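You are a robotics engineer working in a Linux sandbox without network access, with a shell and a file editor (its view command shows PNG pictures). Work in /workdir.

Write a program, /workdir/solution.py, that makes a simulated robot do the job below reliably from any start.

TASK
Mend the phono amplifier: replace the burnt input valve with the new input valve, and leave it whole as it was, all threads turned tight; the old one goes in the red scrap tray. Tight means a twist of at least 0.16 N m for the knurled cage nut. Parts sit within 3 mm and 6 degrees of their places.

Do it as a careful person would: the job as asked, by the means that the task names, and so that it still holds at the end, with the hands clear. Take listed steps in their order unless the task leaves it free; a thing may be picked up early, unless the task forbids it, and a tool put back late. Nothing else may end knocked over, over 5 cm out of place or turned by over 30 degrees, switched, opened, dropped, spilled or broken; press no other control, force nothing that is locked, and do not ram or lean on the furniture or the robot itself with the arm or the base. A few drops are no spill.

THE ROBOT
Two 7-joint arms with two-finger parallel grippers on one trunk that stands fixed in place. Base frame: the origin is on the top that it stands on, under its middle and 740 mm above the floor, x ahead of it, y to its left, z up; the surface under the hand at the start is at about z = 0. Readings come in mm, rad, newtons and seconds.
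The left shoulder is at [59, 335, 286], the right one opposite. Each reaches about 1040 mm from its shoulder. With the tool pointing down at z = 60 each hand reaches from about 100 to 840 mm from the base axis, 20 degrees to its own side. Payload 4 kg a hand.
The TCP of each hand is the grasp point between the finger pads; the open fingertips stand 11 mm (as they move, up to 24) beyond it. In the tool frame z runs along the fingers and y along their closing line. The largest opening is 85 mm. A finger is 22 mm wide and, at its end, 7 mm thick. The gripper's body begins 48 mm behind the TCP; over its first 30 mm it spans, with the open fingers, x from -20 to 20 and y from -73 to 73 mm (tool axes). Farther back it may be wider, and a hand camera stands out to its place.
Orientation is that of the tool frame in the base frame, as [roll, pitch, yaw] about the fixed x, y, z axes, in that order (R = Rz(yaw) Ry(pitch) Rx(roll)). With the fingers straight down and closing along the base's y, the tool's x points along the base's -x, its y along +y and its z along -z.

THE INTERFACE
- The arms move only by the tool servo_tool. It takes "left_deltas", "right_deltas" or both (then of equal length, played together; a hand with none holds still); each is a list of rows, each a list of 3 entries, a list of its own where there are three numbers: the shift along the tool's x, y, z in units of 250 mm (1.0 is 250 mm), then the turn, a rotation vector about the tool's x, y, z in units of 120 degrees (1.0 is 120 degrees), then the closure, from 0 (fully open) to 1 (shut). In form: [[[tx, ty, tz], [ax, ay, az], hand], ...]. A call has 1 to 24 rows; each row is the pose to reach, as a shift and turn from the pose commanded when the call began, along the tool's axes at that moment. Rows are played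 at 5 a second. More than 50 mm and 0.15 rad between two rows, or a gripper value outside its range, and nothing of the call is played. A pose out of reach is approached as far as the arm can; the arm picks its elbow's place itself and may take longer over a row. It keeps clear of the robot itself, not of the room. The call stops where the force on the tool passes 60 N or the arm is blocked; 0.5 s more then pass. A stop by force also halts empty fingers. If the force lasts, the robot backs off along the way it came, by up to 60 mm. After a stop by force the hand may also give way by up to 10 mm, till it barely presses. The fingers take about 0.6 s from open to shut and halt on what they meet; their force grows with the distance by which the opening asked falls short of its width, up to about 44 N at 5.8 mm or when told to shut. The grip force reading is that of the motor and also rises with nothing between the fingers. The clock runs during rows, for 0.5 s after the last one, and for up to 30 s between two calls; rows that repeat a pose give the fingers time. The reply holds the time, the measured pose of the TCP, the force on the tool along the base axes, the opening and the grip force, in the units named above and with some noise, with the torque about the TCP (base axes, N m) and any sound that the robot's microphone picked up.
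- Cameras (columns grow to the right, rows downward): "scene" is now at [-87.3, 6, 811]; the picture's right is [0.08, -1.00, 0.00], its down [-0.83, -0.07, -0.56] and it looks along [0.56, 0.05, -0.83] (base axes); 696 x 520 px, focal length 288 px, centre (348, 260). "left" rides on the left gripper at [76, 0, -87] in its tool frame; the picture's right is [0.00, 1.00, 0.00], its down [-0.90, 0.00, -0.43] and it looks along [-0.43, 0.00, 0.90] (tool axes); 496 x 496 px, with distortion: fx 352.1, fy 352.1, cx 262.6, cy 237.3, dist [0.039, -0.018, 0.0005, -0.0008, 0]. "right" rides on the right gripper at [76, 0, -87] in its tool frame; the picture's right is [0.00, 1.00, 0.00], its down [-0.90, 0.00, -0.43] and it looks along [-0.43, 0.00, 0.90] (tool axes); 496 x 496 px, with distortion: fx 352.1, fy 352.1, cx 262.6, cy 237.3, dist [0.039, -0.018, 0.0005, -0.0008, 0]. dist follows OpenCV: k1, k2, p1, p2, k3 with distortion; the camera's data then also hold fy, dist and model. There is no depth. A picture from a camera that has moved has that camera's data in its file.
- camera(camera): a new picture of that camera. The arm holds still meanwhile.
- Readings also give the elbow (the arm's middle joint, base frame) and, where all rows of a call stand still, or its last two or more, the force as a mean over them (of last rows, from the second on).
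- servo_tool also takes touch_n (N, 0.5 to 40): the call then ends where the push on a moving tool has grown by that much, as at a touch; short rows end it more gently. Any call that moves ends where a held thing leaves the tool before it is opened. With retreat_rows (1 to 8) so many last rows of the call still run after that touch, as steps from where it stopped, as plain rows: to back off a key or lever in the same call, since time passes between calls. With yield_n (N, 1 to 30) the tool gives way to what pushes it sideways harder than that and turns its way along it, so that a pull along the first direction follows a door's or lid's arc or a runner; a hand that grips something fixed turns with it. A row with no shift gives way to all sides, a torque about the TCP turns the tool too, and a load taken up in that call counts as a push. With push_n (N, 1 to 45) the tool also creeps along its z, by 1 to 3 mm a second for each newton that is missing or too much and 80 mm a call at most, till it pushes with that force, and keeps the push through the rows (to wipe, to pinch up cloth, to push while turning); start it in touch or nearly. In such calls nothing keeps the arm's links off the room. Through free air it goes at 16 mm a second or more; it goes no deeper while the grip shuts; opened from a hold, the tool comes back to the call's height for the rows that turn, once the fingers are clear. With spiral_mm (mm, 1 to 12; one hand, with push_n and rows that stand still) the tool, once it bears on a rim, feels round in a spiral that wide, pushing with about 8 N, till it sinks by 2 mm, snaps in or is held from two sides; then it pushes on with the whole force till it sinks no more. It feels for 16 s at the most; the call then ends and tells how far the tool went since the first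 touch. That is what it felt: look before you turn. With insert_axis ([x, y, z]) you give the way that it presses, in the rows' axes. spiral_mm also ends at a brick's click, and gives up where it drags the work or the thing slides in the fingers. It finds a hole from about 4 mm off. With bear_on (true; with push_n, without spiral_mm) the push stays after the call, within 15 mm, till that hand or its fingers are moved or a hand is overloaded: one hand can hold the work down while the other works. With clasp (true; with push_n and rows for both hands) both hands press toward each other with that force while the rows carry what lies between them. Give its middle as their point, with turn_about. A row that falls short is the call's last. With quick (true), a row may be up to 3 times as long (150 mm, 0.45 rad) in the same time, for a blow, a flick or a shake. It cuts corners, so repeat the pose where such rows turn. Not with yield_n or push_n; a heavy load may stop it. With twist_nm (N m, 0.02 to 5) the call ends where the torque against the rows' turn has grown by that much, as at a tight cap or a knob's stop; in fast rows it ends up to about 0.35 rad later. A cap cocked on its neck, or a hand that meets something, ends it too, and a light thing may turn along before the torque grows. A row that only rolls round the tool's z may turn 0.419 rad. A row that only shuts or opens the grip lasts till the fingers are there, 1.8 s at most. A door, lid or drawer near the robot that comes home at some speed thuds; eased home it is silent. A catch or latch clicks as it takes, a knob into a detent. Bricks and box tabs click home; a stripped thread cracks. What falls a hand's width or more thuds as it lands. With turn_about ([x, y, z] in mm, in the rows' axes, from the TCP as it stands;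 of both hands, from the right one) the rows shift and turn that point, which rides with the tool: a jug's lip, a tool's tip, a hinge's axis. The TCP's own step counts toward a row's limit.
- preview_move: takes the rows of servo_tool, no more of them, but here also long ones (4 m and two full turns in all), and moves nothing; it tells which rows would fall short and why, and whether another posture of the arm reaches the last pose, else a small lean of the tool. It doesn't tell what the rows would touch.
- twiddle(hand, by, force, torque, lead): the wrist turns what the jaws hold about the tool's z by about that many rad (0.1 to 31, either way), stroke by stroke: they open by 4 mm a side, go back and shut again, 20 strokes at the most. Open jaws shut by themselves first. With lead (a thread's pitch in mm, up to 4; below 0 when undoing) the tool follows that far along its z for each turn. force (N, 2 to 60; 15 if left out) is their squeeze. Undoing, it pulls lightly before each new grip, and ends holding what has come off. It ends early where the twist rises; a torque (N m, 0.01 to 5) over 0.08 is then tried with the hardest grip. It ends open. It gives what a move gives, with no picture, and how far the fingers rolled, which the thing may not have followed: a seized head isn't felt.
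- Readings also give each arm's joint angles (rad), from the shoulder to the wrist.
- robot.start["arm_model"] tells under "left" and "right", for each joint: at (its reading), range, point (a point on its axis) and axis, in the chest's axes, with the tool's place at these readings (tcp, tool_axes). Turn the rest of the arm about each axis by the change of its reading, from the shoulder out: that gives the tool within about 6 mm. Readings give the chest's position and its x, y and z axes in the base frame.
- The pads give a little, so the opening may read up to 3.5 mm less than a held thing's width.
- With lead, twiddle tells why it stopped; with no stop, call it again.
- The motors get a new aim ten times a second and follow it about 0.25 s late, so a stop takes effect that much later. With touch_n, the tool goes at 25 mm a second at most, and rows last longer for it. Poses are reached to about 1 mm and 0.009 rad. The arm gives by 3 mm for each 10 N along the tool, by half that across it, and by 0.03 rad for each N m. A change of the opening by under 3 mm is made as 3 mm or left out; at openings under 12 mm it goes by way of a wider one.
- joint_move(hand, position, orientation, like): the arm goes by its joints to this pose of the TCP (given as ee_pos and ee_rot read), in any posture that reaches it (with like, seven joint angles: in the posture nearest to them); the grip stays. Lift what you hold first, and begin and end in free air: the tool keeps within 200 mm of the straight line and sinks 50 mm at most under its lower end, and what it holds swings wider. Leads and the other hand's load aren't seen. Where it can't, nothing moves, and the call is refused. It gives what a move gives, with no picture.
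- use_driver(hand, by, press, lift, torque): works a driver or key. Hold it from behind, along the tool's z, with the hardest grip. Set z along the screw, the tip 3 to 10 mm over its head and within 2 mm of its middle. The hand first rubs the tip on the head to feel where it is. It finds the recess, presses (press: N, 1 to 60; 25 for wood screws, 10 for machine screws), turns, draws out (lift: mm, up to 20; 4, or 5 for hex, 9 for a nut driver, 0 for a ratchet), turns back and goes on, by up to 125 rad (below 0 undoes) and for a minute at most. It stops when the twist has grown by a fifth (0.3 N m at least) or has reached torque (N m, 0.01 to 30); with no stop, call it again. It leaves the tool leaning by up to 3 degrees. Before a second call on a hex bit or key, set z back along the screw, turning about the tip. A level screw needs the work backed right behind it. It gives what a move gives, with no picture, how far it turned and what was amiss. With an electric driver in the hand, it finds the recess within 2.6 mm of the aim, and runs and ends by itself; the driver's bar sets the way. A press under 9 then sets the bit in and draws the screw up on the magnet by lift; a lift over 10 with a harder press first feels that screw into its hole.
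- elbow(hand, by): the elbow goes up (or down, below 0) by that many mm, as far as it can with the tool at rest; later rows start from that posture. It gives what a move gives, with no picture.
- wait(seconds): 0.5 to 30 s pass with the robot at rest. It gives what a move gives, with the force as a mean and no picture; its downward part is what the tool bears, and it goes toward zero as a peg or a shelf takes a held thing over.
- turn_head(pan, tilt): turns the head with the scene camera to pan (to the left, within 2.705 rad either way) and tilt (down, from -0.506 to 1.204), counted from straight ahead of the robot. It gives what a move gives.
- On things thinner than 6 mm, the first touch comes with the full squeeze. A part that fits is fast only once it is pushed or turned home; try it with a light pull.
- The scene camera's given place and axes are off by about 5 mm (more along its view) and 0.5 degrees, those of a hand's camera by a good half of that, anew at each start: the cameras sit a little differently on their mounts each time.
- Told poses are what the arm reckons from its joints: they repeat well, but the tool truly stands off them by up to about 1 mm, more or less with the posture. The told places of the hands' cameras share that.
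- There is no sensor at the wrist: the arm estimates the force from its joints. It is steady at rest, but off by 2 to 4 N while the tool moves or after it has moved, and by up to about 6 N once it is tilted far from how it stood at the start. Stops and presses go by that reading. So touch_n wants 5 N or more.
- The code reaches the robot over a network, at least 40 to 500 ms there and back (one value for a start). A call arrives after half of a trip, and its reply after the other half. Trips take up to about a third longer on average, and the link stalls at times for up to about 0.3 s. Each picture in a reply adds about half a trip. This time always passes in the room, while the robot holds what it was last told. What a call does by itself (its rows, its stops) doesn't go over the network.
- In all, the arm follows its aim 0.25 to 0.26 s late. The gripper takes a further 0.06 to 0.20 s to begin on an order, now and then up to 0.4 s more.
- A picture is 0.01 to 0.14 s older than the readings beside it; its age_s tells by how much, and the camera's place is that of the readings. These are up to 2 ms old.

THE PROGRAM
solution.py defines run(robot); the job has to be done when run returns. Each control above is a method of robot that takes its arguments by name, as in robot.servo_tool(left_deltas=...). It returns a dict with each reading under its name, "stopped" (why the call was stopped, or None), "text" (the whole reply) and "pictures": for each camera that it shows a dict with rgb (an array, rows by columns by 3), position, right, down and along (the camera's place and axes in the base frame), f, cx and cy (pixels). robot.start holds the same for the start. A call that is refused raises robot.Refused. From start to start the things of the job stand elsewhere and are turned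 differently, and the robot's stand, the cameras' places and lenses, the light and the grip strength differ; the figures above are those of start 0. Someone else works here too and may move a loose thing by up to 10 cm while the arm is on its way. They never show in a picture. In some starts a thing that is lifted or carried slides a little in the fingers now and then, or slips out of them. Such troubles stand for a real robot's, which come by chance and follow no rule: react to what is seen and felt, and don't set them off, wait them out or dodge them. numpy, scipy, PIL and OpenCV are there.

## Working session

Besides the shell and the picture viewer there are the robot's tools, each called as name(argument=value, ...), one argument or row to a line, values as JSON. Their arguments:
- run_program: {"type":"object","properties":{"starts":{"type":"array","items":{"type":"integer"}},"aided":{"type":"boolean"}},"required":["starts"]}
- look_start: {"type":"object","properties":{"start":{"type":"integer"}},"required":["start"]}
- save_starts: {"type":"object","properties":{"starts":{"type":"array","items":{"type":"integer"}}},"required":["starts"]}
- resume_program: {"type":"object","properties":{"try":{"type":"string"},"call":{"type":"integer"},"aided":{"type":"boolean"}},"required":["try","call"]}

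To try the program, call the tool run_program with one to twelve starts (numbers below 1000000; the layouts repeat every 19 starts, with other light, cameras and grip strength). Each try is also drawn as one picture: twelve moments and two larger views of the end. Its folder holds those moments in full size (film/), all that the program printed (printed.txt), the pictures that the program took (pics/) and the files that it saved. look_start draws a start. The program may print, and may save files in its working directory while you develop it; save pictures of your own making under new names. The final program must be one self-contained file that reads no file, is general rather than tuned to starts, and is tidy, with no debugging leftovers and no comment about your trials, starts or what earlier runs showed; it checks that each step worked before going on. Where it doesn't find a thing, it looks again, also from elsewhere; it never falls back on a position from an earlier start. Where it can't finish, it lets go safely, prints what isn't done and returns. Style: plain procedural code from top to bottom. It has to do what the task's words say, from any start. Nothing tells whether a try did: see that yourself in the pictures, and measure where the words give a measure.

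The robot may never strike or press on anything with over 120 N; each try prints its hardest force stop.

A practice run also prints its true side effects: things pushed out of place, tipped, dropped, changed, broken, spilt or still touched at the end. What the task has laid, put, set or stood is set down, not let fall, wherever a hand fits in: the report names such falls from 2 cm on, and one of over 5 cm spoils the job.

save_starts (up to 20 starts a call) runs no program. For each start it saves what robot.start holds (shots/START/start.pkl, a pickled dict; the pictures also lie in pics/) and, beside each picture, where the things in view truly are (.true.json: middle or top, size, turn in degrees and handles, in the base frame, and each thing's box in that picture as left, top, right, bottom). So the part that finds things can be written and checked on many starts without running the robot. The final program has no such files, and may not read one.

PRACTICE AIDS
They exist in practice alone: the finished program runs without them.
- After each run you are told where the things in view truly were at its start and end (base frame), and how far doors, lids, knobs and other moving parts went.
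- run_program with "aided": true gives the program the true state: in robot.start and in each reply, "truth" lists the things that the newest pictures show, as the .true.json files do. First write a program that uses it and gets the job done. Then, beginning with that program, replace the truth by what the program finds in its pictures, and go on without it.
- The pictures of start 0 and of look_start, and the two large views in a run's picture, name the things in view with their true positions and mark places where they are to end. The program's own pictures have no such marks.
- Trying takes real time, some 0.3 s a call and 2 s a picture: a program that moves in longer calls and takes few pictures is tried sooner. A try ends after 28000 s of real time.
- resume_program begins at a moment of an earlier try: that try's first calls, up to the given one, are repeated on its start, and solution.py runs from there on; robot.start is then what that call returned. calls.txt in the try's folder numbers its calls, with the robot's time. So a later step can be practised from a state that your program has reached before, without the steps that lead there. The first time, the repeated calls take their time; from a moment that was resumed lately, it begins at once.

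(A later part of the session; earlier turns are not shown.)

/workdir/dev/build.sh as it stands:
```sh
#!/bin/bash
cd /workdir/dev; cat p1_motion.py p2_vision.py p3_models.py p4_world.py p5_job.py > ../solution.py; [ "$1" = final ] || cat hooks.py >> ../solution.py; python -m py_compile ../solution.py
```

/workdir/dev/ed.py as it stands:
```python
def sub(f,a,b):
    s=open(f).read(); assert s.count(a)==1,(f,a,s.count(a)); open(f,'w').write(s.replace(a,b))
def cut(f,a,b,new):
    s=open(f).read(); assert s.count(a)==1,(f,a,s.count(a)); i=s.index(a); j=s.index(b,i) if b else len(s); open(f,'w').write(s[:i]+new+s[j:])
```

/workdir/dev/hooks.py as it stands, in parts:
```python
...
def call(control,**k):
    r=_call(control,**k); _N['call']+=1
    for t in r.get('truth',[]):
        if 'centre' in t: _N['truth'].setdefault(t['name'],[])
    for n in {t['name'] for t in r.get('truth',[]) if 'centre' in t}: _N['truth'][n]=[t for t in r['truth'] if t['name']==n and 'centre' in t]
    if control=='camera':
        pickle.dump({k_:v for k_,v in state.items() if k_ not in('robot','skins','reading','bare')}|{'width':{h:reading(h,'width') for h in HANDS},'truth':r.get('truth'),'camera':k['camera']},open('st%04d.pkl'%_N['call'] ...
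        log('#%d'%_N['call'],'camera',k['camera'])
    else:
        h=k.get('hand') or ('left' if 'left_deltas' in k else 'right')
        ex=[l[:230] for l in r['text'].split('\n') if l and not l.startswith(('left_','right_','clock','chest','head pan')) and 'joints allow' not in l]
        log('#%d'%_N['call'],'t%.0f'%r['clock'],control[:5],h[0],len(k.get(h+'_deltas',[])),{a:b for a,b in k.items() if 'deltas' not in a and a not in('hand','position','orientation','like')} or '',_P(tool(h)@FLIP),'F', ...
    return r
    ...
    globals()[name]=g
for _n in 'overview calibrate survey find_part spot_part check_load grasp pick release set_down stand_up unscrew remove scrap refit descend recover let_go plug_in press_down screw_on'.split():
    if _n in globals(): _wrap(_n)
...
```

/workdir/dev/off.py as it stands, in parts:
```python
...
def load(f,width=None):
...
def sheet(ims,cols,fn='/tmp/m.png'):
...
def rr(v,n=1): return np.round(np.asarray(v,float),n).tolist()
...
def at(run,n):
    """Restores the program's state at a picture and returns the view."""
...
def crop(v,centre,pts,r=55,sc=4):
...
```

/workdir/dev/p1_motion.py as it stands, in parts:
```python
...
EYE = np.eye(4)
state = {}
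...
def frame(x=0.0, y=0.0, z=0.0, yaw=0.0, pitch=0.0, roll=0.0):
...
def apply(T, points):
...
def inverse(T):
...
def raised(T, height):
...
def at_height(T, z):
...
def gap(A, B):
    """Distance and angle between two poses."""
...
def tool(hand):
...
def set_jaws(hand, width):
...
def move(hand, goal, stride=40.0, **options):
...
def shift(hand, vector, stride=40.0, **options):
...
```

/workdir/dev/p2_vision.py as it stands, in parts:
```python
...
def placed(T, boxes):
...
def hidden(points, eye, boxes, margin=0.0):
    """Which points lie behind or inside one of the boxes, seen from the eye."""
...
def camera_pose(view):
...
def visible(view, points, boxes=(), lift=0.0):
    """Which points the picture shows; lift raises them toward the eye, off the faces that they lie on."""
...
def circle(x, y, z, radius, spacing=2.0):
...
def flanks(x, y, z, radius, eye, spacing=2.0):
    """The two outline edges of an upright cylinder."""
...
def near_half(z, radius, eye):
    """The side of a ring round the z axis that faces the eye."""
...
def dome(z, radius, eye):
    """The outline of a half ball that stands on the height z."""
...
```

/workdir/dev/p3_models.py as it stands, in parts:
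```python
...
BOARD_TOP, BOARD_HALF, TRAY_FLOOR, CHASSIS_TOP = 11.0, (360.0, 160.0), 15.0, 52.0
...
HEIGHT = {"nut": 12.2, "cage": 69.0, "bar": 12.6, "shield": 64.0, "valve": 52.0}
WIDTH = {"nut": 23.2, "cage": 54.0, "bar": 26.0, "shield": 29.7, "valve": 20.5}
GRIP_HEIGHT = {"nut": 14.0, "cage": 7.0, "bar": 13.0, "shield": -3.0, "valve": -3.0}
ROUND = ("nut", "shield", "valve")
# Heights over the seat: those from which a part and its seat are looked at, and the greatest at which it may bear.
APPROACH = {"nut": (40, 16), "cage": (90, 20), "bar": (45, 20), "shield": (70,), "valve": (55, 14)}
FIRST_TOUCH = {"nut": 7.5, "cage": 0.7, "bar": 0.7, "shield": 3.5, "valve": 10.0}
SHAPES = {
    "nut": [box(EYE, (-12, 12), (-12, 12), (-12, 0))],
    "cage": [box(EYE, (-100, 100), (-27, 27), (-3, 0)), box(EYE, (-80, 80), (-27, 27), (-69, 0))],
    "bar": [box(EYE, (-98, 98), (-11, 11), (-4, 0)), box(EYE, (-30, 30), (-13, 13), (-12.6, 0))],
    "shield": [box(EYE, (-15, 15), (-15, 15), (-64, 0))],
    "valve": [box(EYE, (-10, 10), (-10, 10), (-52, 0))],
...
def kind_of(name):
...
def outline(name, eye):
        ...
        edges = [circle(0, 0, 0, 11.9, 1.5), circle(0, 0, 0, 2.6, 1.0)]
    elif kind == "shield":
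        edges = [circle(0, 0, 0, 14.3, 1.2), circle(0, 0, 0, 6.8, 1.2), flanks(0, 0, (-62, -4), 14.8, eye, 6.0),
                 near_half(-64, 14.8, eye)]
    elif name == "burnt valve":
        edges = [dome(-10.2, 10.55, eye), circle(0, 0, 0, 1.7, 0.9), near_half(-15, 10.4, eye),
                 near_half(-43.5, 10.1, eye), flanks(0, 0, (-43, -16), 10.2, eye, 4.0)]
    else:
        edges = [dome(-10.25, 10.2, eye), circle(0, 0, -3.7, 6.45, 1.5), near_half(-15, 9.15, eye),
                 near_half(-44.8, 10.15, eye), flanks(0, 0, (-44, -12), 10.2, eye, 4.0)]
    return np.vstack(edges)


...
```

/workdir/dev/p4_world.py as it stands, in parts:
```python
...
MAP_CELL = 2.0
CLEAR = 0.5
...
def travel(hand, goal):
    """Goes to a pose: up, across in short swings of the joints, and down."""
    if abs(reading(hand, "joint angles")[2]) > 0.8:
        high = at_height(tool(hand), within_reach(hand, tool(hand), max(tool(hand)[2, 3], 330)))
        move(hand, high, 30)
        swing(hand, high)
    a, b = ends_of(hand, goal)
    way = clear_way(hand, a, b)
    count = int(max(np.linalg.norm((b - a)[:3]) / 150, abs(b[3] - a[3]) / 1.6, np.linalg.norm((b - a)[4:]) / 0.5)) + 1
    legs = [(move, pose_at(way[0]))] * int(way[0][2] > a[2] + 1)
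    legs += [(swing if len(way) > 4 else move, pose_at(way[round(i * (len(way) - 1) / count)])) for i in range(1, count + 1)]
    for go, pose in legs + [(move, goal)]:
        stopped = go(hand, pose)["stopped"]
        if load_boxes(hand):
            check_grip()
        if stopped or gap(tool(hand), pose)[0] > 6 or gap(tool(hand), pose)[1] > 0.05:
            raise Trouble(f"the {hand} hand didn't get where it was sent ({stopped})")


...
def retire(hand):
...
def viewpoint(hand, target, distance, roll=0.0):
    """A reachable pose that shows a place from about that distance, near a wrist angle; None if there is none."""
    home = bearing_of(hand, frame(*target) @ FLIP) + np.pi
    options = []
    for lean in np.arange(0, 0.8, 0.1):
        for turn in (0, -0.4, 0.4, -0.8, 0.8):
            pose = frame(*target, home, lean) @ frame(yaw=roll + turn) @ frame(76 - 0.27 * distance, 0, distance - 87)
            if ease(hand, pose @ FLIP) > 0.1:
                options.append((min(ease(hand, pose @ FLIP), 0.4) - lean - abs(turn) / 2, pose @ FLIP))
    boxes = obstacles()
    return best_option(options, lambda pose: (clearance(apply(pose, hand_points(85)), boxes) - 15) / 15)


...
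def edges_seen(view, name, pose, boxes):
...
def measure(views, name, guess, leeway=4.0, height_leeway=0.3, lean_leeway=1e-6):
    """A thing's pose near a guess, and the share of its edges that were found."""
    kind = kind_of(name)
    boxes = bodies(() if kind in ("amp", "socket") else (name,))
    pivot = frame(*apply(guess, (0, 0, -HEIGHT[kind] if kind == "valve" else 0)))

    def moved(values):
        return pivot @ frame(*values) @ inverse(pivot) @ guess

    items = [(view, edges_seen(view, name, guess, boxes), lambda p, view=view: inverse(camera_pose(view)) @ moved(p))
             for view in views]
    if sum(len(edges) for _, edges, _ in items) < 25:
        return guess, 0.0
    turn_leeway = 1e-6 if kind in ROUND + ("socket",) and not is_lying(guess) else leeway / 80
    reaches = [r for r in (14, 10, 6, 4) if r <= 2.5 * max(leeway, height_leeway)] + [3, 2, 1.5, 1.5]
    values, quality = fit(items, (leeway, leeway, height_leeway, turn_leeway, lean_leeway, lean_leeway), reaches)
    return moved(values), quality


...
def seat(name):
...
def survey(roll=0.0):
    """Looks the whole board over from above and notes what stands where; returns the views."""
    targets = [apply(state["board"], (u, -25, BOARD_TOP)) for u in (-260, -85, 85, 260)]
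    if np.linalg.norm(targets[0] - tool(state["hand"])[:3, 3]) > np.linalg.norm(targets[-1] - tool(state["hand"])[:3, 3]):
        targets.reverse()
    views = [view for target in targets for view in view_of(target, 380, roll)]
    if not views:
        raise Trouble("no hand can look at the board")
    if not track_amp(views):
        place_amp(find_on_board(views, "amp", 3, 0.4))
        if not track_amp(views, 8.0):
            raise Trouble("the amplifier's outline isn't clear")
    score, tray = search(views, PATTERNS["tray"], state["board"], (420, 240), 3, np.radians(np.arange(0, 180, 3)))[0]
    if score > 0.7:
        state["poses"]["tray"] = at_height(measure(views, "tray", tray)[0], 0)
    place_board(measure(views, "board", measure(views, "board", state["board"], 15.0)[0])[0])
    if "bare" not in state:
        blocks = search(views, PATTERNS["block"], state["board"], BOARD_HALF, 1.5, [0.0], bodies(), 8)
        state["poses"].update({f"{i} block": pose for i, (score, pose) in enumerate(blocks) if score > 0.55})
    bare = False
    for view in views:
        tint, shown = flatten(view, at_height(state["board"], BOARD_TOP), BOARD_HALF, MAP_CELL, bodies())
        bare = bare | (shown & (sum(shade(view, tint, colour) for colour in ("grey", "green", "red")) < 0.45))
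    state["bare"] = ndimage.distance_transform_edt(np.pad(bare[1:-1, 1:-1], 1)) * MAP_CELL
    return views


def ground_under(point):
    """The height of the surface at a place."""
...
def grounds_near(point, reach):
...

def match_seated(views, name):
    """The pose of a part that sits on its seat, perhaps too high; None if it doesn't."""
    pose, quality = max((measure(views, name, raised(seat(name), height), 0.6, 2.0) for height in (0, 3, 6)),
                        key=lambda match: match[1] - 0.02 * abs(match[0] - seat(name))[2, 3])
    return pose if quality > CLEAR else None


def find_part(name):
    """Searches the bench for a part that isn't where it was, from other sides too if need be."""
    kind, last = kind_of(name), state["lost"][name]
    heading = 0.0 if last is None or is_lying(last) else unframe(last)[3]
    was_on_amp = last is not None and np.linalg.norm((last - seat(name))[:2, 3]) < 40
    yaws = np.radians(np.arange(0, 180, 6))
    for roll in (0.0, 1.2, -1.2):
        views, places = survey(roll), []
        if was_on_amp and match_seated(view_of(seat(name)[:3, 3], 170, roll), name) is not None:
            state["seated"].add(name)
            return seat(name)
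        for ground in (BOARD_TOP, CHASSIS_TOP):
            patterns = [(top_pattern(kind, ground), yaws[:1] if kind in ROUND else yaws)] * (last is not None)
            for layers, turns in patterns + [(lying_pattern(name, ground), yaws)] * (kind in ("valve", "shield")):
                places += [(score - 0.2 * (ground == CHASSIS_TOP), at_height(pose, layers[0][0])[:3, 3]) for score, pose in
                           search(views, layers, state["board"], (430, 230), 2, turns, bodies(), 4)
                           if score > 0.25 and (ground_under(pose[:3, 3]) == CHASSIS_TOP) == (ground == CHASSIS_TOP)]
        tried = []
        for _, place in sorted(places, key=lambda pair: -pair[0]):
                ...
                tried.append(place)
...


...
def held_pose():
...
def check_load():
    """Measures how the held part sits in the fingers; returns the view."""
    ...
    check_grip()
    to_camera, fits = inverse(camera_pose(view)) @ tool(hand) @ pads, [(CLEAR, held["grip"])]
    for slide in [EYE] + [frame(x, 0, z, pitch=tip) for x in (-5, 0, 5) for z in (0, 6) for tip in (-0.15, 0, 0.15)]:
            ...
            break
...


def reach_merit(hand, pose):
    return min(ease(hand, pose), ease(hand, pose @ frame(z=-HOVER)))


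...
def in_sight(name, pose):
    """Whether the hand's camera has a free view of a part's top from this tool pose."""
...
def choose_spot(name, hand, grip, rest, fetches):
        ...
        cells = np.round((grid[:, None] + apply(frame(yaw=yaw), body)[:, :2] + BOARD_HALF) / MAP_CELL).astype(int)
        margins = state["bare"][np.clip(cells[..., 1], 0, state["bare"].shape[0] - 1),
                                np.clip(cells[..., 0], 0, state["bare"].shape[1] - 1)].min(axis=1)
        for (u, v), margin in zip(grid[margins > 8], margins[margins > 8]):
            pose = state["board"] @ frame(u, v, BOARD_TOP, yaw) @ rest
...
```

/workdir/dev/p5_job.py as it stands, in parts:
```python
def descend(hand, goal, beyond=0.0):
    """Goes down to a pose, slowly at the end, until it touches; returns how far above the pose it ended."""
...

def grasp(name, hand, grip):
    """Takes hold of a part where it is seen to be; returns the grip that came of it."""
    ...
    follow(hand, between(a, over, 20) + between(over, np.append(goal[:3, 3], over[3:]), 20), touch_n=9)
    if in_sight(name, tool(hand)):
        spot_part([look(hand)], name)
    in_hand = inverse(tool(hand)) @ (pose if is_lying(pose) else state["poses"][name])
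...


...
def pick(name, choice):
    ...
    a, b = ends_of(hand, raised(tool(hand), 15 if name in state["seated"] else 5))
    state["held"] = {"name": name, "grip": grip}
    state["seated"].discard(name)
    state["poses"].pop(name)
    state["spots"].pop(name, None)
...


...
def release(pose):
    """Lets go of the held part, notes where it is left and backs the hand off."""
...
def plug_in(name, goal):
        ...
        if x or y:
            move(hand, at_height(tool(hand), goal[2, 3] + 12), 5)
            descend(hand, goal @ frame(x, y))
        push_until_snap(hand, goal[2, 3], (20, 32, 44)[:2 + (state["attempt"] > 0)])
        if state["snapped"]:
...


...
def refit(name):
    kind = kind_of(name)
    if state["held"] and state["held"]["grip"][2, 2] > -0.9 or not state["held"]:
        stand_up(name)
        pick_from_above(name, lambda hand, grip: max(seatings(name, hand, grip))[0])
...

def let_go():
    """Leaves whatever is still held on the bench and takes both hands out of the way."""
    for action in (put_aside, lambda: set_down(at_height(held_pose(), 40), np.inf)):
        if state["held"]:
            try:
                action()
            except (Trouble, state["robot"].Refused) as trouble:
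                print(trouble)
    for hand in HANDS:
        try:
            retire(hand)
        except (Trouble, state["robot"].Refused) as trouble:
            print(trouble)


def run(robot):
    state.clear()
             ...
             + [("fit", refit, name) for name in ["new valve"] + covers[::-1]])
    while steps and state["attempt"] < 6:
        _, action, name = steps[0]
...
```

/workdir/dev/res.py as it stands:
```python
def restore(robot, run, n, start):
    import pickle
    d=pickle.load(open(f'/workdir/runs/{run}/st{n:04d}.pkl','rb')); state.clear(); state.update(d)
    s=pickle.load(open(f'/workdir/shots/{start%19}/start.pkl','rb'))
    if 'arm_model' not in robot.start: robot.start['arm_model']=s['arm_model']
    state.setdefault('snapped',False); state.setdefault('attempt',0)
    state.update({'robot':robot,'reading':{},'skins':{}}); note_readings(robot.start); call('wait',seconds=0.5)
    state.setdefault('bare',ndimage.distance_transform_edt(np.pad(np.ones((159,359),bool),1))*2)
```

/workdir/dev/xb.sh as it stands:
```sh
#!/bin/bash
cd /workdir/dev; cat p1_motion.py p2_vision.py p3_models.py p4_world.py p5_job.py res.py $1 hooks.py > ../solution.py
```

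```bash
cd /workdir/dev; cat > /tmp/e.py <<'E'
from ed import *
sub('p4_world.py','-HEIGHT[kind] if kind == "valve" else 0','-HEIGHT[kind] if kind in SLENDER else 0')
sub('p3_models.py','ROUND = ("nut", "shield", "valve")\n','ROUND, SLENDER = ("nut", "shield", "valve"), ("shield", "valve")\n')
sub('p3_models.py','"valve": (55, 14)}','"valve": (55,)}')
cut('p4_world.py','def match_seated(','def find_part(','''def match_seated(views, name):
    """The pose of a part that sits on its seat, perhaps too high or leaning; None if it doesn't."""
    matches = []
    for height, height_leeway, lean in [(0, 2, 0), (3, 2, 0), (6, 2, 0)] + [(1, 0.5, 0.04)] * (kind_of(name) in SLENDER):
        pose, quality = measure(views, name, raised(seat(name), height), 0.6, height_leeway, lean + 1e-6)
        matches.append((quality - 0.02 * abs(pose - seat(name))[2, 3] - 2 * lean, quality, pose))
    _, quality, pose = max(matches, key=lambda match: match[0])
    return pose if quality > CLEAR else None


''')
cut('p4_world.py','    to_camera, fits = inverse','def reach_merit(','''    to_camera, fits = inverse(camera_pose(view)) @ tool(hand) @ pads, [(CLEAR - 0.1, held["grip"])]
    slides = [frame(x, 0, z, pitch=tip) for x in (-5, 0, 5) for z in (0, 6, 12) for tip in (-0.15, 0, 0.15)]
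    for slide in [None] + slides:
        part = (EYE if slide is None else slide) @ inverse(pads) @ inverse(held["grip"])
        edges = edges_seen({**view, "load": []}, held["name"], tool(hand) @ pads @ part, [])
        travel_leeway, tip_leeway, reaches = (1, 0.005, (4, 3)) if slide is None else (2, 0.04, (8, 6, 4, 3))
        spread = (travel_leeway, 0.3, travel_leeway, 1e-6 if kind in ROUND else 0.01, tip_leeway, 0.004)
        values, quality = fit([(view, edges, lambda p: to_camera @ frame(*p) @ part)], spread, reaches + (2, 1.5, 1.5))
        fits.append((quality - 0.1 * (slide is not None), inverse(pads @ frame(*values) @ part)))
        if slide is None and quality > 0.65:
            break
    held["grip"] = max(fits, key=lambda match: match[0])[1]
    return view


''')
sub('p4_world.py','''        if stopped or gap(tool(hand), pose)[0] > 6 or gap(tool(hand), pose)[1] > 0.05:
''','''        distance, angle = gap(tool(hand), pose)
        if stopped or max(distance / 6, angle / 0.05) > (1 if pose is goal else 4):
''')
sub('p4_world.py','''    state["bare"] = ndimage.distance_transform_edt(np.pad(bare[1:-1, 1:-1], 1)) * MAP_CELL
    return views
''','''    state["bare"] = bare
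    return views


def note_bare(name):
    """Notes that the board is free where a loose part is being taken from."""
    y, x = np.indices(state["bare"].shape).reshape(2, -1) * MAP_CELL
    cells = apply(state["board"], np.column_stack([x - BOARD_HALF[0], y - BOARD_HALF[1], np.full(x.size, BOARD_TOP)]))
    pose = state["poses"][name]
    state["bare"] |= hidden(cells, raised(pose, 5000)[:3, 3], placed(pose, SHAPES[kind_of(name)]), 15.0).reshape(
        state["bare"].shape)
''')
sub('p4_world.py','''    options = []
    for yaw in np.arange(0, 2 * np.pi, np.pi / (6''','''    free, options = ndimage.distance_transform_edt(np.pad(state["bare"][1:-1, 1:-1], 1)) * MAP_CELL, []
    for yaw in np.arange(0, 2 * np.pi, np.pi / (6''')
sub('p4_world.py','''        margins = state["bare"][np.clip(cells[..., 1], 0, state["bare"].shape[0] - 1),
                                np.clip(cells[..., 0], 0, state["bare"].shape[1] - 1)].min(axis=1)
''','''        cells = np.clip(cells, 0, np.array(free.shape[::-1]) - 1)
        margins = free[cells[..., 1], cells[..., 0]].min(axis=1)
''')
sub('p5_job.py','''def grasp(name, hand, grip):''','''def ease_off_ledge(name, hand, goal):
    """With a finger on the board's edge, rolls a part that lies beside it away; returns the pose reached."""
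    side = np.sign(ground_under(apply(goal, (0, -22, 0))) - ground_under(apply(goal, (0, 22, 0))))
    shift(hand, (0, 0, 2))
    set_jaws(hand, WIDTH[kind_of(name)] + 3)
    for step in (2, 5, 8, 11):
        move(hand, raised(goal @ frame(y=side * step), BOARD_TOP), 2)
        if descend(hand, goal @ frame(y=side * step)) < 3:
            break
    return goal @ frame(y=side * step)


def grasp(name, hand, grip):''')
sub('p5_job.py','''    if in_sight(name, tool(hand)):
        spot_part''','''    if 4 < tool(hand)[2, 3] - goal[2, 3] < 12 and grounds_near(goal[:3, 3], 22) == {0, BOARD_TOP}:
        goal = ease_off_ledge(name, hand, goal)
    if name not in state["seated"] and in_sight(name, tool(hand)):
        spot_part''')
sub('p5_job.py','''    state["held"] = {"name": name, "grip": grip}
    state["seated"].discard(name)
''','''    if name not in state["seated"]:
        note_bare(name)
    state["held"] = {"name": name, "grip": grip}
    state["seated"].discard(name)
''')
sub('p5_job.py','''            move(hand, at_height(tool(hand), goal[2, 3] + 12), 5)
''','''            shift(hand, (0, 0, 16), 5)
''')
sub('p5_job.py','(20, 32, 44)[:2 + (state["attempt"] > 0)]','(20, 32, 44)[:1 + state["attempt"]]')
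sub('p5_job.py','''    if state["held"] and state["held"]["grip"][2, 2] > -0.9 or not state["held"]:
''','''    if not state["held"] or state["held"]["grip"][2, 2] > -0.9 or state["attempt"] % 2 == 0:
''')
cut('p5_job.py','def let_go():','def run(robot):','''def let_go():
    """Leaves whatever is still held on the bench and takes both hands out of the way."""
    def lower_and_open():
        descend(state["hand"], at_height(tool(state["hand"]), 30))
        release(held_pose())

    for action in (put_aside, put_aside, lower_and_open, lambda: retire("left"), lambda: retire("right")):
        try:
            if state["held"] or action not in (put_aside, lower_and_open):
                action()
        except (Trouble, state["robot"].Refused) as trouble:
            print(trouble)


''')
sub('p5_job.py','state["attempt"] < 6:','state["attempt"] < 8:')
sub('res.py',"ndimage.distance_transform_edt(np.pad(np.ones((159,359),bool),1))*2","np.ones((161,361),bool)")
sub('hooks.py',"not in('robot','skins','reading','bare')","not in('robot','skins','reading')")
sub('hooks.py',"plug_in press_down screw_on'","plug_in press_down screw_on ease_off_ledge'")
E
PYTHONPATH=. python /tmp/e.py; grep -n "bare" plan.py; cat > t60.py <<'E'
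from off import *
L=pickle.load(open('/tmp/held.pkl','rb')); S={}
check_grip=lambda:None
_fit=fit
def fit(*a,**k):
    r=_fit(*a,**k); Q.append(r[1]); return r
for r,n,name,t in L:
    if r in('018_start21','022_start44') and name=='new valve': continue
    v=at(r,n); held=state['held']; hand=state['hand']; look=lambda h:v; Q=[]
    old=held['grip'].copy(); check_load(); k=kind_of(name)
    e=apply(inverse(held['grip']),(0,0,-HEIGHT[k]/2))-apply(inverse(tool(hand)),t['centre'])
    tilt=t['tilt']-np.degrees(np.arccos(np.clip(held_pose()[2,2],-1,1)))
    S.setdefault(name+str(old[2,2]<-.9),[]).append([*e,tilt,Q[0],len(Q)>1])
    if np.linalg.norm(e)>3 or abs(tilt)>3.5: print(r,n,name,rr(e),round(tilt,1),'q0 %.2f max %.2f'%(Q[0],max(Q)),'moved',rr(gap(old,held['grip']),2))
for k,A in S.items(): A=np.array(A); print(k,len(A),rr(A.mean(0),2),rr(A.std(0),2),rr(np.percentile(A[:,4],[0,10]),2))
E
time python t60.py
```

```text
24:    bare=~hidden(pts,pts.mean(0)+[0,0,3000],bodies(),3).reshape(x.shape)
25:    state['bare']=ndimage.distance_transform_edt(np.pad(bare[1:-1,1:-1],1))*2Traceback (most recent call last):
  File "/workdir/dev/t60.py", line 10, in <module>
    old=held['grip'].copy(); check_load(); k=kind_of(name)
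                             ~~~~~~~~~~^^
  File "/workdir/dev/p4_world.py", line 441, in check_load
    view, kind, pads = look(hand), kind_of(held["name"]), frame(z=15)
                       ~~~~^^^^^^
  File "/workdir/dev/p4_world.py", line 93, in look
    picture = call("camera", camera=camera)["pictures"][camera]
              ~~~~^^^^^^^^^^^^^^^^^^^^^^^^^
  File "/workdir/dev/p1_motion.py", line 72, in call
    reply = getattr(state["robot"], control)(**arguments)
                    ~~~~~^^^^^^^^^
KeyError: 'robot'

real	0m0.424s
user	0m0.570s
sys	0m0.049s
```

```bash
cd /workdir/dev; sed -i "s/^from off import \*/exec(open('\/workdir\/dev\/off.py').read())/" t60.py; sed -i "s/state\['bare'\]=ndimage.*/state['bare']=bare/" plan.py; time python t60.py
```

```text
018_start22 48 new valve [-1.4, -0.2, -0.5] -8.8 q0 0.33 max 0.58 moved [4.15, 0.18]
018_start22 60 new valve [2.9, -1.0, 3.6] 1.9 q0 0.16 max 0.43 moved [0.0, 0.0]
018_start24 44 new valve [-2.8, 1.3, -0.4] 1.8 q0 0.29 max 0.49 moved [0.0, 0.0]
018_start24 46 new valve [-5.0, 0.1, -0.7] 2.1 q0 0.23 max 0.46 moved [0.0, 0.0]
018_start24 204 shield [-2.2, 1.7, 1.3] -1.2 q0 0.20 max 0.78 moved [4.54, 0.06]
018_start25 62 new valve [2.3, 0.9, 2.0] 1.7 q0 0.16 max 0.43 moved [0.0, 0.0]
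018_start25 66 new valve [2.4, 0.3, 1.8] 1.9 q0 0.22 max 0.39 moved [0.0, 0.0]
018_start27 145 bar [1.0, 1.1, 1.6] 23.7 q0 0.12 max 0.32 moved [0.0, 0.0]
018_start27 148 bar [1.2, 1.1, 1.4] 23.4 q0 0.10 max 0.18 moved [0.0, 0.0]
018_start27 151 bar [-0.3, -0.3, 1.5] 24.4 q0 0.17 max 0.18 moved [0.0, 0.0]
018_start27 153 bar [-0.6, 0.7, 2.1] 23.6 q0 0.16 max 0.20 moved [0.0, 0.0]
018_start27 155 bar [-0.3, 0.2, 2.1] 23.9 q0 0.16 max 0.24 moved [0.0, 0.0]
018_start27 157 bar [0.3, 0.5, 1.2] 23.9 q0 0.15 max 0.23 moved [0.0, 0.0]
018_start27 160 bar [0.1, 1.0, 1.3] 20.4 q0 0.13 max 0.33 moved [0.0, 0.0]
018_start28 62 new valve [-2.8, 0.7, -1.5] -5.4 q0 0.40 max 0.51 moved [3.01, 0.13]
018_start28 65 new valve [-8.4, -0.7, 6.1] -3.9 q0 0.37 max 0.54 moved [10.79, 0.1]
018_start28 82 new valve [-1.0, 0.5, 1.3] -4.3 q0 0.29 max 0.57 moved [5.19, 0.11]
018_start34 61 new valve [0.9, -0.1, -1.4] 5.2 q0 0.26 max 0.52 moved [3.0, 0.09]
018_start34 226 shield [-1.0, 0.6, 11.1] 0.5 q0 0.18 max 0.42 moved [0.0, 0.0]
018_start34 228 shield [-1.3, 0.3, 11.2] 1.2 q0 0.14 max 0.48 moved [0.0, 0.0]
018_start34 230 shield [-1.3, 0.4, 10.7] 1.4 q0 0.16 max 0.46 moved [0.0, 0.0]
018_start34 232 shield [-1.1, -0.0, 11.2] 1.5 q0 0.15 max 0.44 moved [0.0, 0.0]
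018_start34 236 shield [-1.4, 0.6, 10.3] 0.9 q0 0.16 max 0.38 moved [0.0, 0.0]
018_start34 240 shield [-1.0, 0.3, 10.4] 0.9 q0 0.21 max 0.31 moved [0.0, 0.0]
018_start35 65 new valve [-1.1, 0.6, 0.2] -5.9 q0 0.29 max 0.62 moved [5.91, 0.12]
022_start38 103 new valve [1.0, -0.5, -1.0] 3.7 q0 0.44 max 0.59 moved [1.55, 0.03]
022_start38 175 new valve [-0.3, 0.5, 6.1] 15.5 q0 0.26 max 0.56 moved [11.11, 0.23]
022_start38 181 new valve [0.6, -1.1, 2.6] -5.3 q0 0.55 max 0.59 moved [0.85, 0.0]
022_start38 253 new valve [-5.4, 0.2, 6.6] 8.6 q0 0.40 max 0.62 moved [7.87, 0.12]
022_start38 260 new valve [-5.8, 0.3, 6.7] 8.0 q0 0.47 max 0.58 moved [8.53, 0.12]
022_start39 96 new valve [-6.7, -0.0, 7.0] -11.2 q0 0.42 max 0.54 moved [12.04, 0.21]
022_start39 101 new valve [-4.8, -0.9, -0.4] -5.9 q0 0.46 max 0.58 moved [6.66, 0.17]
022_start39 236 shield [-3.0, 0.2, 0.6] 0.6 q0 0.82 max 0.82 moved [1.47, 0.01]
022_start39 240 shield [-2.7, -0.7, 1.1] 0.6 q0 0.86 max 0.86 moved [0.01, 0.0]
022_start43 123 new valve [-10.1, 0.4, 3.3] -0.6 q0 0.46 max 0.58 moved [9.88, 0.05]
022_start45 135 new valve [10.8, -1.4, -0.8] 0.9 q0 0.27 max 0.41 moved [0.0, 0.0]
022_start45 140 new valve [10.0, 0.7, -0.3] 0.8 q0 0.29 max 0.36 moved [0.0, 0.0]
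022_start45 188 new valve [-1.9, 0.3, 2.6] -7.9 q0 0.47 max 0.60 moved [7.08, 0.15]
022_start46 99 new valve [-5.7, -0.1, 1.0] -4.7 q0 0.41 max 0.58 moved [5.91, 0.08]
022_start47 124 new valve [-6.2, -0.9, 6.6] 7.8 q0 0.33 max 0.56 moved [8.7, 0.12]
022_start47 130 new valve [-5.6, 0.6, 6.7] 7.8 q0 0.34 max 0.60 moved [8.83, 0.12]
022_start48 111 new valve [-0.6, -0.2, -0.3] -11.4 q0 0.33 max 0.51 moved [5.07, 0.24]
022_start54 122 new valve [-1.4, 0.2, 1.5] -4.9 q0 0.47 max 0.58 moved [2.9, 0.12]
new valveFalse 97 [-0.31, -0.0, 0.46, 0.67, 0.4, 0.99] [2.85, 0.64, 1.98, 3.66, 0.11, 0.1] [0.16, 0.25]
first nutTrue 64 [-0.21, -0.08, -0.18, 0.14, 0.88, 0.03] [0.85, 0.78, 0.52, 0.49, 0.12, 0.17] [0.19, 0.75]
second nutTrue 57 [-0.1, 0.04, -0.12, 0.16, 0.83, 0.04] [0.76, 0.7, 0.44, 0.48, 0.1, 0.18] [0.61, 0.7]
cageTrue 60 [-0.01, 0.11, -0.2, 0.01, 0.85, 0.0] [0.76, 0.78, 0.33, 0.37, 0.03, 0.0] [0.77, 0.8]
barTrue 67 [0.19, 0.2, 0.11, 2.38, 0.81, 0.13] [0.7, 0.76, 0.66, 7.17, 0.25, 0.34] [0.1, 0.22]
shieldTrue 64 [-0.93, 0.07, 1.58, 0.19, 0.71, 0.17] [0.88, 0.79, 3.02, 0.67, 0.24, 0.38] [0.14, 0.2]
burnt valveTrue 22 [0.75, 0.0, -0.87, 0.08, 0.77, 0.14] [0.86, 0.69, 0.55, 0.89, 0.1, 0.34] [0.63, 0.65]
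new valveTrue 27 [-0.28, -0.17, 0.08, 0.31, 0.75, 0.04] [0.6, 0.89, 0.46, 0.45, 0.07, 0.19] [0.58, 0.67]
barFalse 25 [-0.07, -0.29, 0.65, 0.45, 0.95, 0.0] [0.55, 0.39, 0.59, 0.56, 0.01, 0.0] [0.93, 0.94]
real	0m27.423s
user	0m26.900s
sys	0m0.288s
```

```bash
cd /workdir/dev; cat > t61.py <<'E'
exec(open('/workdir/dev/off.py').read())
L=pickle.load(open('/tmp/held.pkl','rb')); pads=frame(z=15); data=[]
for r,n,name,t in L:
    if name!='new valve' or r in('018_start21','022_start44') : continue
    v=at(r,n); held=state['held']; hand=state['hand']
    g=held['grip']; P=inverse(g)
    # start from the true centre and tilt
    W=held_pose(); tilt=np.radians(t['tilt'])-np.arccos(np.clip(W[2,2],-1,1))
    if g[2,2]>-.9:
        P=min((frame(pitch=s*tilt)@P for s in(1,-1)),key=lambda P:abs(np.arccos((tool(hand)@P)[2,2])-np.radians(t['tilt'])))
    d=apply(inverse(tool(hand)),t['centre'])-apply(P,(0,0,-26)); P=frame(d[0],0,d[2])@P
    data.append((v,tool(hand).copy(),P,g[2,2]>-.9,dict(state['mount']),r,n))
parts={'dome':lambda e:dome(-10.25,10.2,e),'getter':lambda e:circle(0,0,-3.7,6.45,1.5),'mica1':lambda e:near_half(-15,9.15,e),'mica1b':lambda e:near_half(-14.5,9.15,e),'mica2':lambda e:near_half(-38.5,9.15,e),'mica2b':lambda e:near_half(-38,9.15,e),'mica2c':lambda e:near_half(-39,9.15,e),'foot':lambda e:near_half(-44.8,10.15,e),'flank':lambda e:flanks(0,0,(-44,-12),10.2,e,4.),'anode':lambda e:flanks(0,0,(-36,-18),6.3,e,2.),'dome2':lambda e:dome(-11.3,8.2,e)}
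for side in (False,True):
  for nm,f in parts.items():
    Q=[]
    for v,T,P,s,mt,r,n in data:
        if s!=side: continue
        state['mount']=mt; eye=apply(inverse(T@P),camera_pose(v)[:3,3]); e=f(eye); e=e[visible({**v,'load':[]},apply(T@P,e[:,:3]),[],6.)]
        if len(e)<3: continue
        val,q=fit([(v,e,lambda p:inverse(camera_pose(v))@T@frame(*p)@P)],(.5,.3,.5),(3,2,1.5,1.5)); Q.append((q,len(e)))
    print(side,nm,len(Q),rr(np.mean(Q,0),2),rr(np.percentile(np.array(Q)[:,0],10),2))
ims=[]
for v,T,P,s,mt,r,n in data[::7][:18]:
    state['mount']=mt; eye=apply(inverse(T@P),camera_pose(v)[:3,3]); e=np.vstack([parts[k](eye) for k in('dome','mica1','mica2','flank','anode')])
    ims.append(crop(v,apply(T@P,(0,0,-24)),apply(T@P,e[:,:3]),r=80,sc=2))
sheet(ims,6)
E
python t61.py
```

```text
False dome 27 [0.73, 13.26] 0.56
False getter 27 [0.84, 27.0] 0.65
False mica1 27 [0.69, 17.48] 0.57
False mica1b 27 [0.66, 17.48] 0.5
False mica2 27 [0.49, 17.48] 0.36
False mica2b 27 [0.48, 17.48] 0.32
False mica2c 27 [0.48, 17.48] 0.34
False foot 27 [0.79, 19.44] 0.63
False flank 27 [0.47, 5.37] 0.31
False anode 27 [0.38, 18.0] 0.22
False dome2 27 [0.3, 17.0] 0.16
True dome 97 [0.54, 14.58] 0.22
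True getter 97 [0.39, 27.0] 0.24
True mica1 97 [0.68, 16.04] 0.48
True mica1b 97 [0.66, 15.85] 0.41
True mica2 97 [0.75, 17.99] 0.53
True mica2b 97 [0.76, 17.99] 0.57
True mica2c 97 [0.69, 17.98] 0.3
True foot 97 [0.37, 18.82] 0.19
True flank 36 [0.62, 4.0] 0.41
True anode 97 [0.44, 18.0] 0.09
True dome2 97 [0.35, 16.24] 0.23
```

View /tmp/m.png

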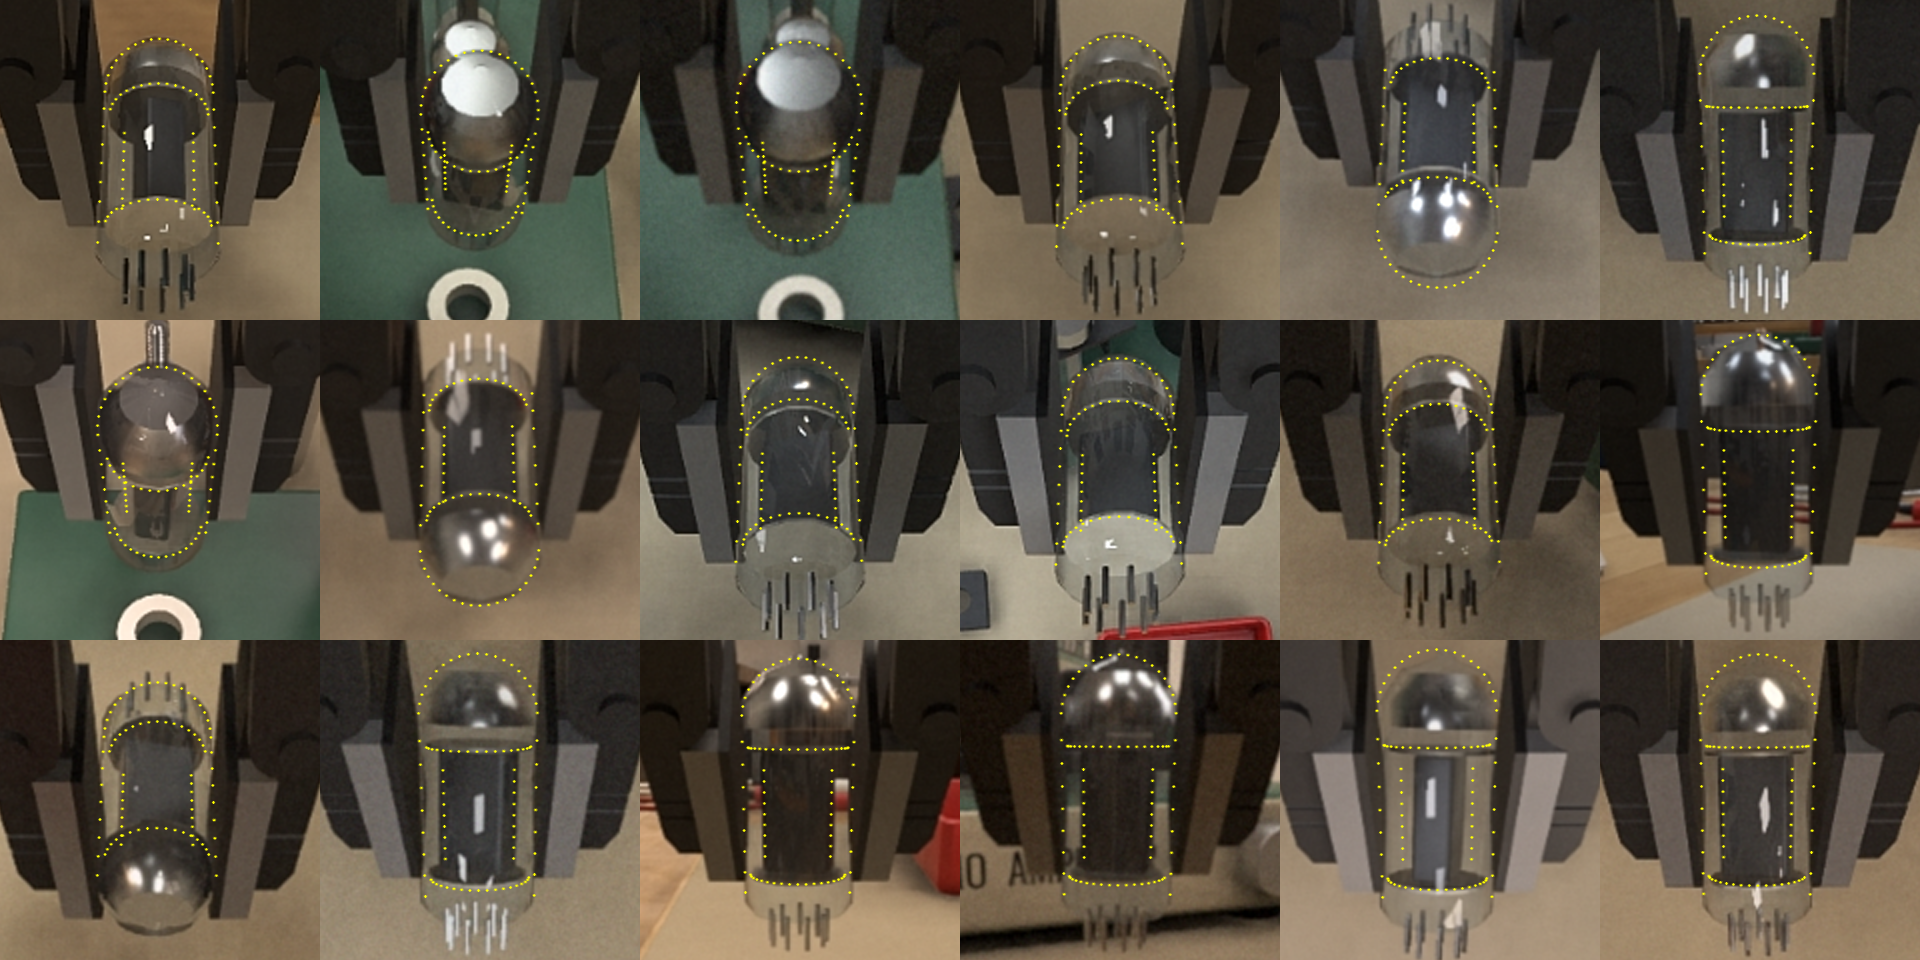

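```bash
cd /workdir/dev; cat > /tmp/e.py <<'E'
from ed import *
cut('p3_models.py','''    else:
        edges = [dome(-10.25''','    return np.vstack(edges)','''    else:
        edges = [dome(-10.25, 10.2, eye), near_half(-14.8, 9.15, eye), flanks(0, 0, (-44, -12), 10.2, eye, 4.0)]
        if eye[2] > 0.6 * np.hypot(*eye[:2]):
            edges += [circle(0, 0, -3.7, 6.45, 1.5), near_half(-44.8, 10.15, eye)]
        else:
            edges += [near_half(-38.2, 9.15, eye)]
''')
E
PYTHONPATH=. python /tmp/e.py; cat > t62.py <<'E'
exec(open('/workdir/dev/t61.py').read().split("parts={")[0])
check_grip=lambda:None; _fit=fit; rng=np.random.default_rng(0)
def fit(*a,**k):
    r=_fit(*a,**k); Q.append(r[1]); return r
for slide in (0,6,11):
  R={True:[],False:[]}
  for v,T,P,s,mt,r,n in data:
    state['mount']=mt; state['hand']=v['camera']; state['tool'][v['camera']]=T; look=lambda h:v; Q=[]
    down=T[:3,:3].T@[0,0,-1]
    B=frame(*(-slide*down*[1,0,1]))@frame(rng.normal()*.8,0,rng.normal()*.5)@P
    state['held']={'name':'new valve','grip':inverse(B)}; check_load(); G=inverse(state['held']['grip'])
    R[bool(s)].append([np.linalg.norm(apply(G,(0,0,-26))-apply(P,(0,0,-26))),np.degrees(gap(G,P)[1]),Q[0],max(Q)])
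  for s in R: A=np.array(R[s]); print(slide,s,'pos',rr(np.percentile(A[:,0],[50,90,100])),'ang',rr(np.percentile(A[:,1],[50,90,100])),'q0',rr(np.percentile(A[:,2],[0,10,50,100]),2),'qmax',rr(np.percentile(A[:,3],[0,10,50]),2))
E
python t62.py
```

```text
0 True pos [0.9, 3.3, 11.7] ang [0.1, 7.1, 9.9] q0 [0.17, 0.45, 0.65, 0.8] qmax [0.54, 0.65, 0.7]
0 False pos [0.7, 0.9, 1.7] ang [0.1, 0.2, 0.3] q0 [0.37, 0.63, 0.74, 0.94] qmax [0.6, 0.68, 0.75]
6 True pos [2.5, 6.7, 9.2] ang [2.0, 7.7, 9.3] q0 [0.11, 0.18, 0.32, 0.5] qmax [0.44, 0.64, 0.72]
6 False pos [1.0, 1.6, 2.5] ang [0.3, 0.7, 2.2] q0 [0.16, 0.18, 0.26, 0.57] qmax [0.6, 0.67, 0.75]
11 True pos [2.0, 5.5, 13.3] ang [1.5, 7.7, 10.4] q0 [0.12, 0.18, 0.28, 0.52] qmax [0.48, 0.6, 0.7]
11 False pos [1.0, 1.8, 3.1] ang [0.3, 1.1, 2.6] q0 [0.15, 0.19, 0.21, 0.33] qmax [0.6, 0.67, 0.75]
```

```bash
cd /workdir/dev; cat > /tmp/e.py <<'E'
from ed import *
sub('p4_world.py','''        fits.append((quality - 0.1 * (slide is not None), inverse(pads @ frame(*values) @ part)))
''','''        distance, angle = gap(pads @ frame(*values) @ part, inverse(held["grip"]))
        fits.append((quality - 0.05 * (slide is not None) - 0.006 * distance - 0.8 * angle,
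                     inverse(pads @ frame(*values) @ part)))
''')
E
PYTHONPATH=. python /tmp/e.py; python t62.py; python t60.py | grep -v "new valve \[" | tail -22
```

```text
0 True pos [0.8, 2.1, 8.3] ang [0.1, 1.7, 8.3] q0 [0.17, 0.45, 0.65, 0.8] qmax [0.54, 0.65, 0.7]
0 False pos [0.7, 0.9, 1.7] ang [0.1, 0.2, 0.3] q0 [0.37, 0.63, 0.74, 0.94] qmax [0.6, 0.68, 0.75]
6 True pos [1.5, 5.1, 7.5] ang [0.9, 3.7, 9.1] q0 [0.11, 0.18, 0.32, 0.5] qmax [0.44, 0.64, 0.72]
6 False pos [1.0, 1.6, 2.5] ang [0.3, 0.6, 2.2] q0 [0.16, 0.18, 0.26, 0.57] qmax [0.6, 0.67, 0.75]
11 True pos [2.1, 12.0, 13.3] ang [1.1, 3.4, 8.5] q0 [0.12, 0.18, 0.28, 0.52] qmax [0.48, 0.6, 0.7]
11 False pos [1.0, 1.7, 3.1] ang [0.3, 1.0, 2.6] q0 [0.15, 0.19, 0.21, 0.33] qmax [0.6, 0.67, 0.75]
018_start27 151 bar [-0.3, -0.3, 1.5] 24.4 q0 0.17 max 0.18 moved [0.0, 0.0]
018_start27 153 bar [-0.6, 0.7, 2.1] 23.6 q0 0.16 max 0.20 moved [0.0, 0.0]
018_start27 155 bar [-0.3, 0.2, 2.1] 23.9 q0 0.16 max 0.24 moved [0.0, 0.0]
018_start27 157 bar [0.3, 0.5, 1.2] 23.9 q0 0.15 max 0.23 moved [0.0, 0.0]
018_start27 160 bar [0.1, 1.0, 1.3] 20.4 q0 0.13 max 0.33 moved [0.0, 0.0]
018_start34 226 shield [-1.0, 0.6, 11.1] 0.5 q0 0.18 max 0.42 moved [0.0, 0.0]
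018_start34 228 shield [-1.3, 0.3, 11.2] 1.2 q0 0.14 max 0.48 moved [0.0, 0.0]
018_start34 230 shield [-1.3, 0.4, 10.7] 1.4 q0 0.16 max 0.46 moved [0.0, 0.0]
018_start34 232 shield [-1.1, -0.0, 11.2] 1.5 q0 0.15 max 0.44 moved [0.0, 0.0]
018_start34 236 shield [-1.4, 0.6, 10.3] 0.9 q0 0.16 max 0.38 moved [0.0, 0.0]
018_start34 240 shield [-1.0, 0.3, 10.4] 0.9 q0 0.21 max 0.31 moved [0.0, 0.0]
022_start39 236 shield [-3.0, 0.2, 0.6] 0.6 q0 0.82 max 0.82 moved [1.47, 0.01]
022_start39 240 shield [-2.7, -0.7, 1.1] 0.6 q0 0.86 max 0.86 moved [0.01, 0.0]
new valveFalse 97 [-0.4, -0.0, 0.67, 0.25, 0.53, 0.68] [2.22, 0.67, 1.76, 2.68, 0.19, 0.47] [0.12, 0.24]
first nutTrue 64 [-0.21, -0.08, -0.18, 0.14, 0.88, 0.03] [0.85, 0.78, 0.52, 0.49, 0.12, 0.17] [0.19, 0.75]
second nutTrue 57 [-0.1, 0.04, -0.12, 0.16, 0.83, 0.04] [0.76, 0.7, 0.44, 0.48, 0.1, 0.18] [0.61, 0.7]
cageTrue 60 [-0.01, 0.11, -0.2, 0.01, 0.85, 0.0] [0.76, 0.78, 0.33, 0.37, 0.03, 0.0] [0.77, 0.8]
barTrue 67 [0.18, 0.2, 0.15, 2.4, 0.81, 0.13] [0.71, 0.75, 0.74, 7.17, 0.25, 0.34] [0.1, 0.22]
shieldTrue 64 [-0.92, 0.07, 1.58, 0.19, 0.71, 0.17] [0.88, 0.79, 3.02, 0.67, 0.24, 0.38] [0.14, 0.2]
burnt valveTrue 22 [0.72, 0.0, -0.88, -0.04, 0.77, 0.14] [0.89, 0.69, 0.55, 1.18, 0.1, 0.34] [0.63, 0.65]
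new valveTrue 27 [-0.21, -0.17, 0.01, 0.31, 0.75, 0.07] [0.61, 0.9, 0.45, 0.45, 0.07, 0.26] [0.59, 0.67]
barFalse 25 [-0.07, -0.29, 0.65, 0.45, 0.95, 0.0] [0.55, 0.39, 0.59, 0.56, 0.01, 0.0] [0.93, 0.94]
```

```bash
cd /workdir/dev; sed -i 's/for z in (0, 6, 12) for tip/for z in (-8, 0, 6, 12) for tip/' p4_world.py; python - <<'E'
import subprocess
E
./build.sh; timeout 500 python plan.py 0 14 2>&1 | tail -12 | cut -c1-200
```

```text
0 2 new:L1.0/1~0>0.6L new:R0.9/11~46>0.7 fir:R0.9/4>1.0 sec:R0.8/4>0.9 cag:R1.0/21>1.0 bar:R1.0/10>1.0 shi:R1.0/10>1.0 bur:R1.0/10>1.0 new:R1.0/24=1.0 shi:R1.0/11=1.0 bar:R1.0/12=1.0 cag:R1.0/24=1.0 s
14 2 new:R1.0/0~0>0.5L new:L0.7/11~46>1.0 fir:L0.9/4>1.0 sec:L0.7/4>1.0 cag:L1.0/21>1.0 bar:L1.0/10>1.0 shi:L1.0/10>0.6 bur:L1.0/10>1.0 new:L1.0/14=1.0 shi:L0.6/34=0.9 bar:L1.0/12=1.0 cag:L1.0/27=1.0 
```

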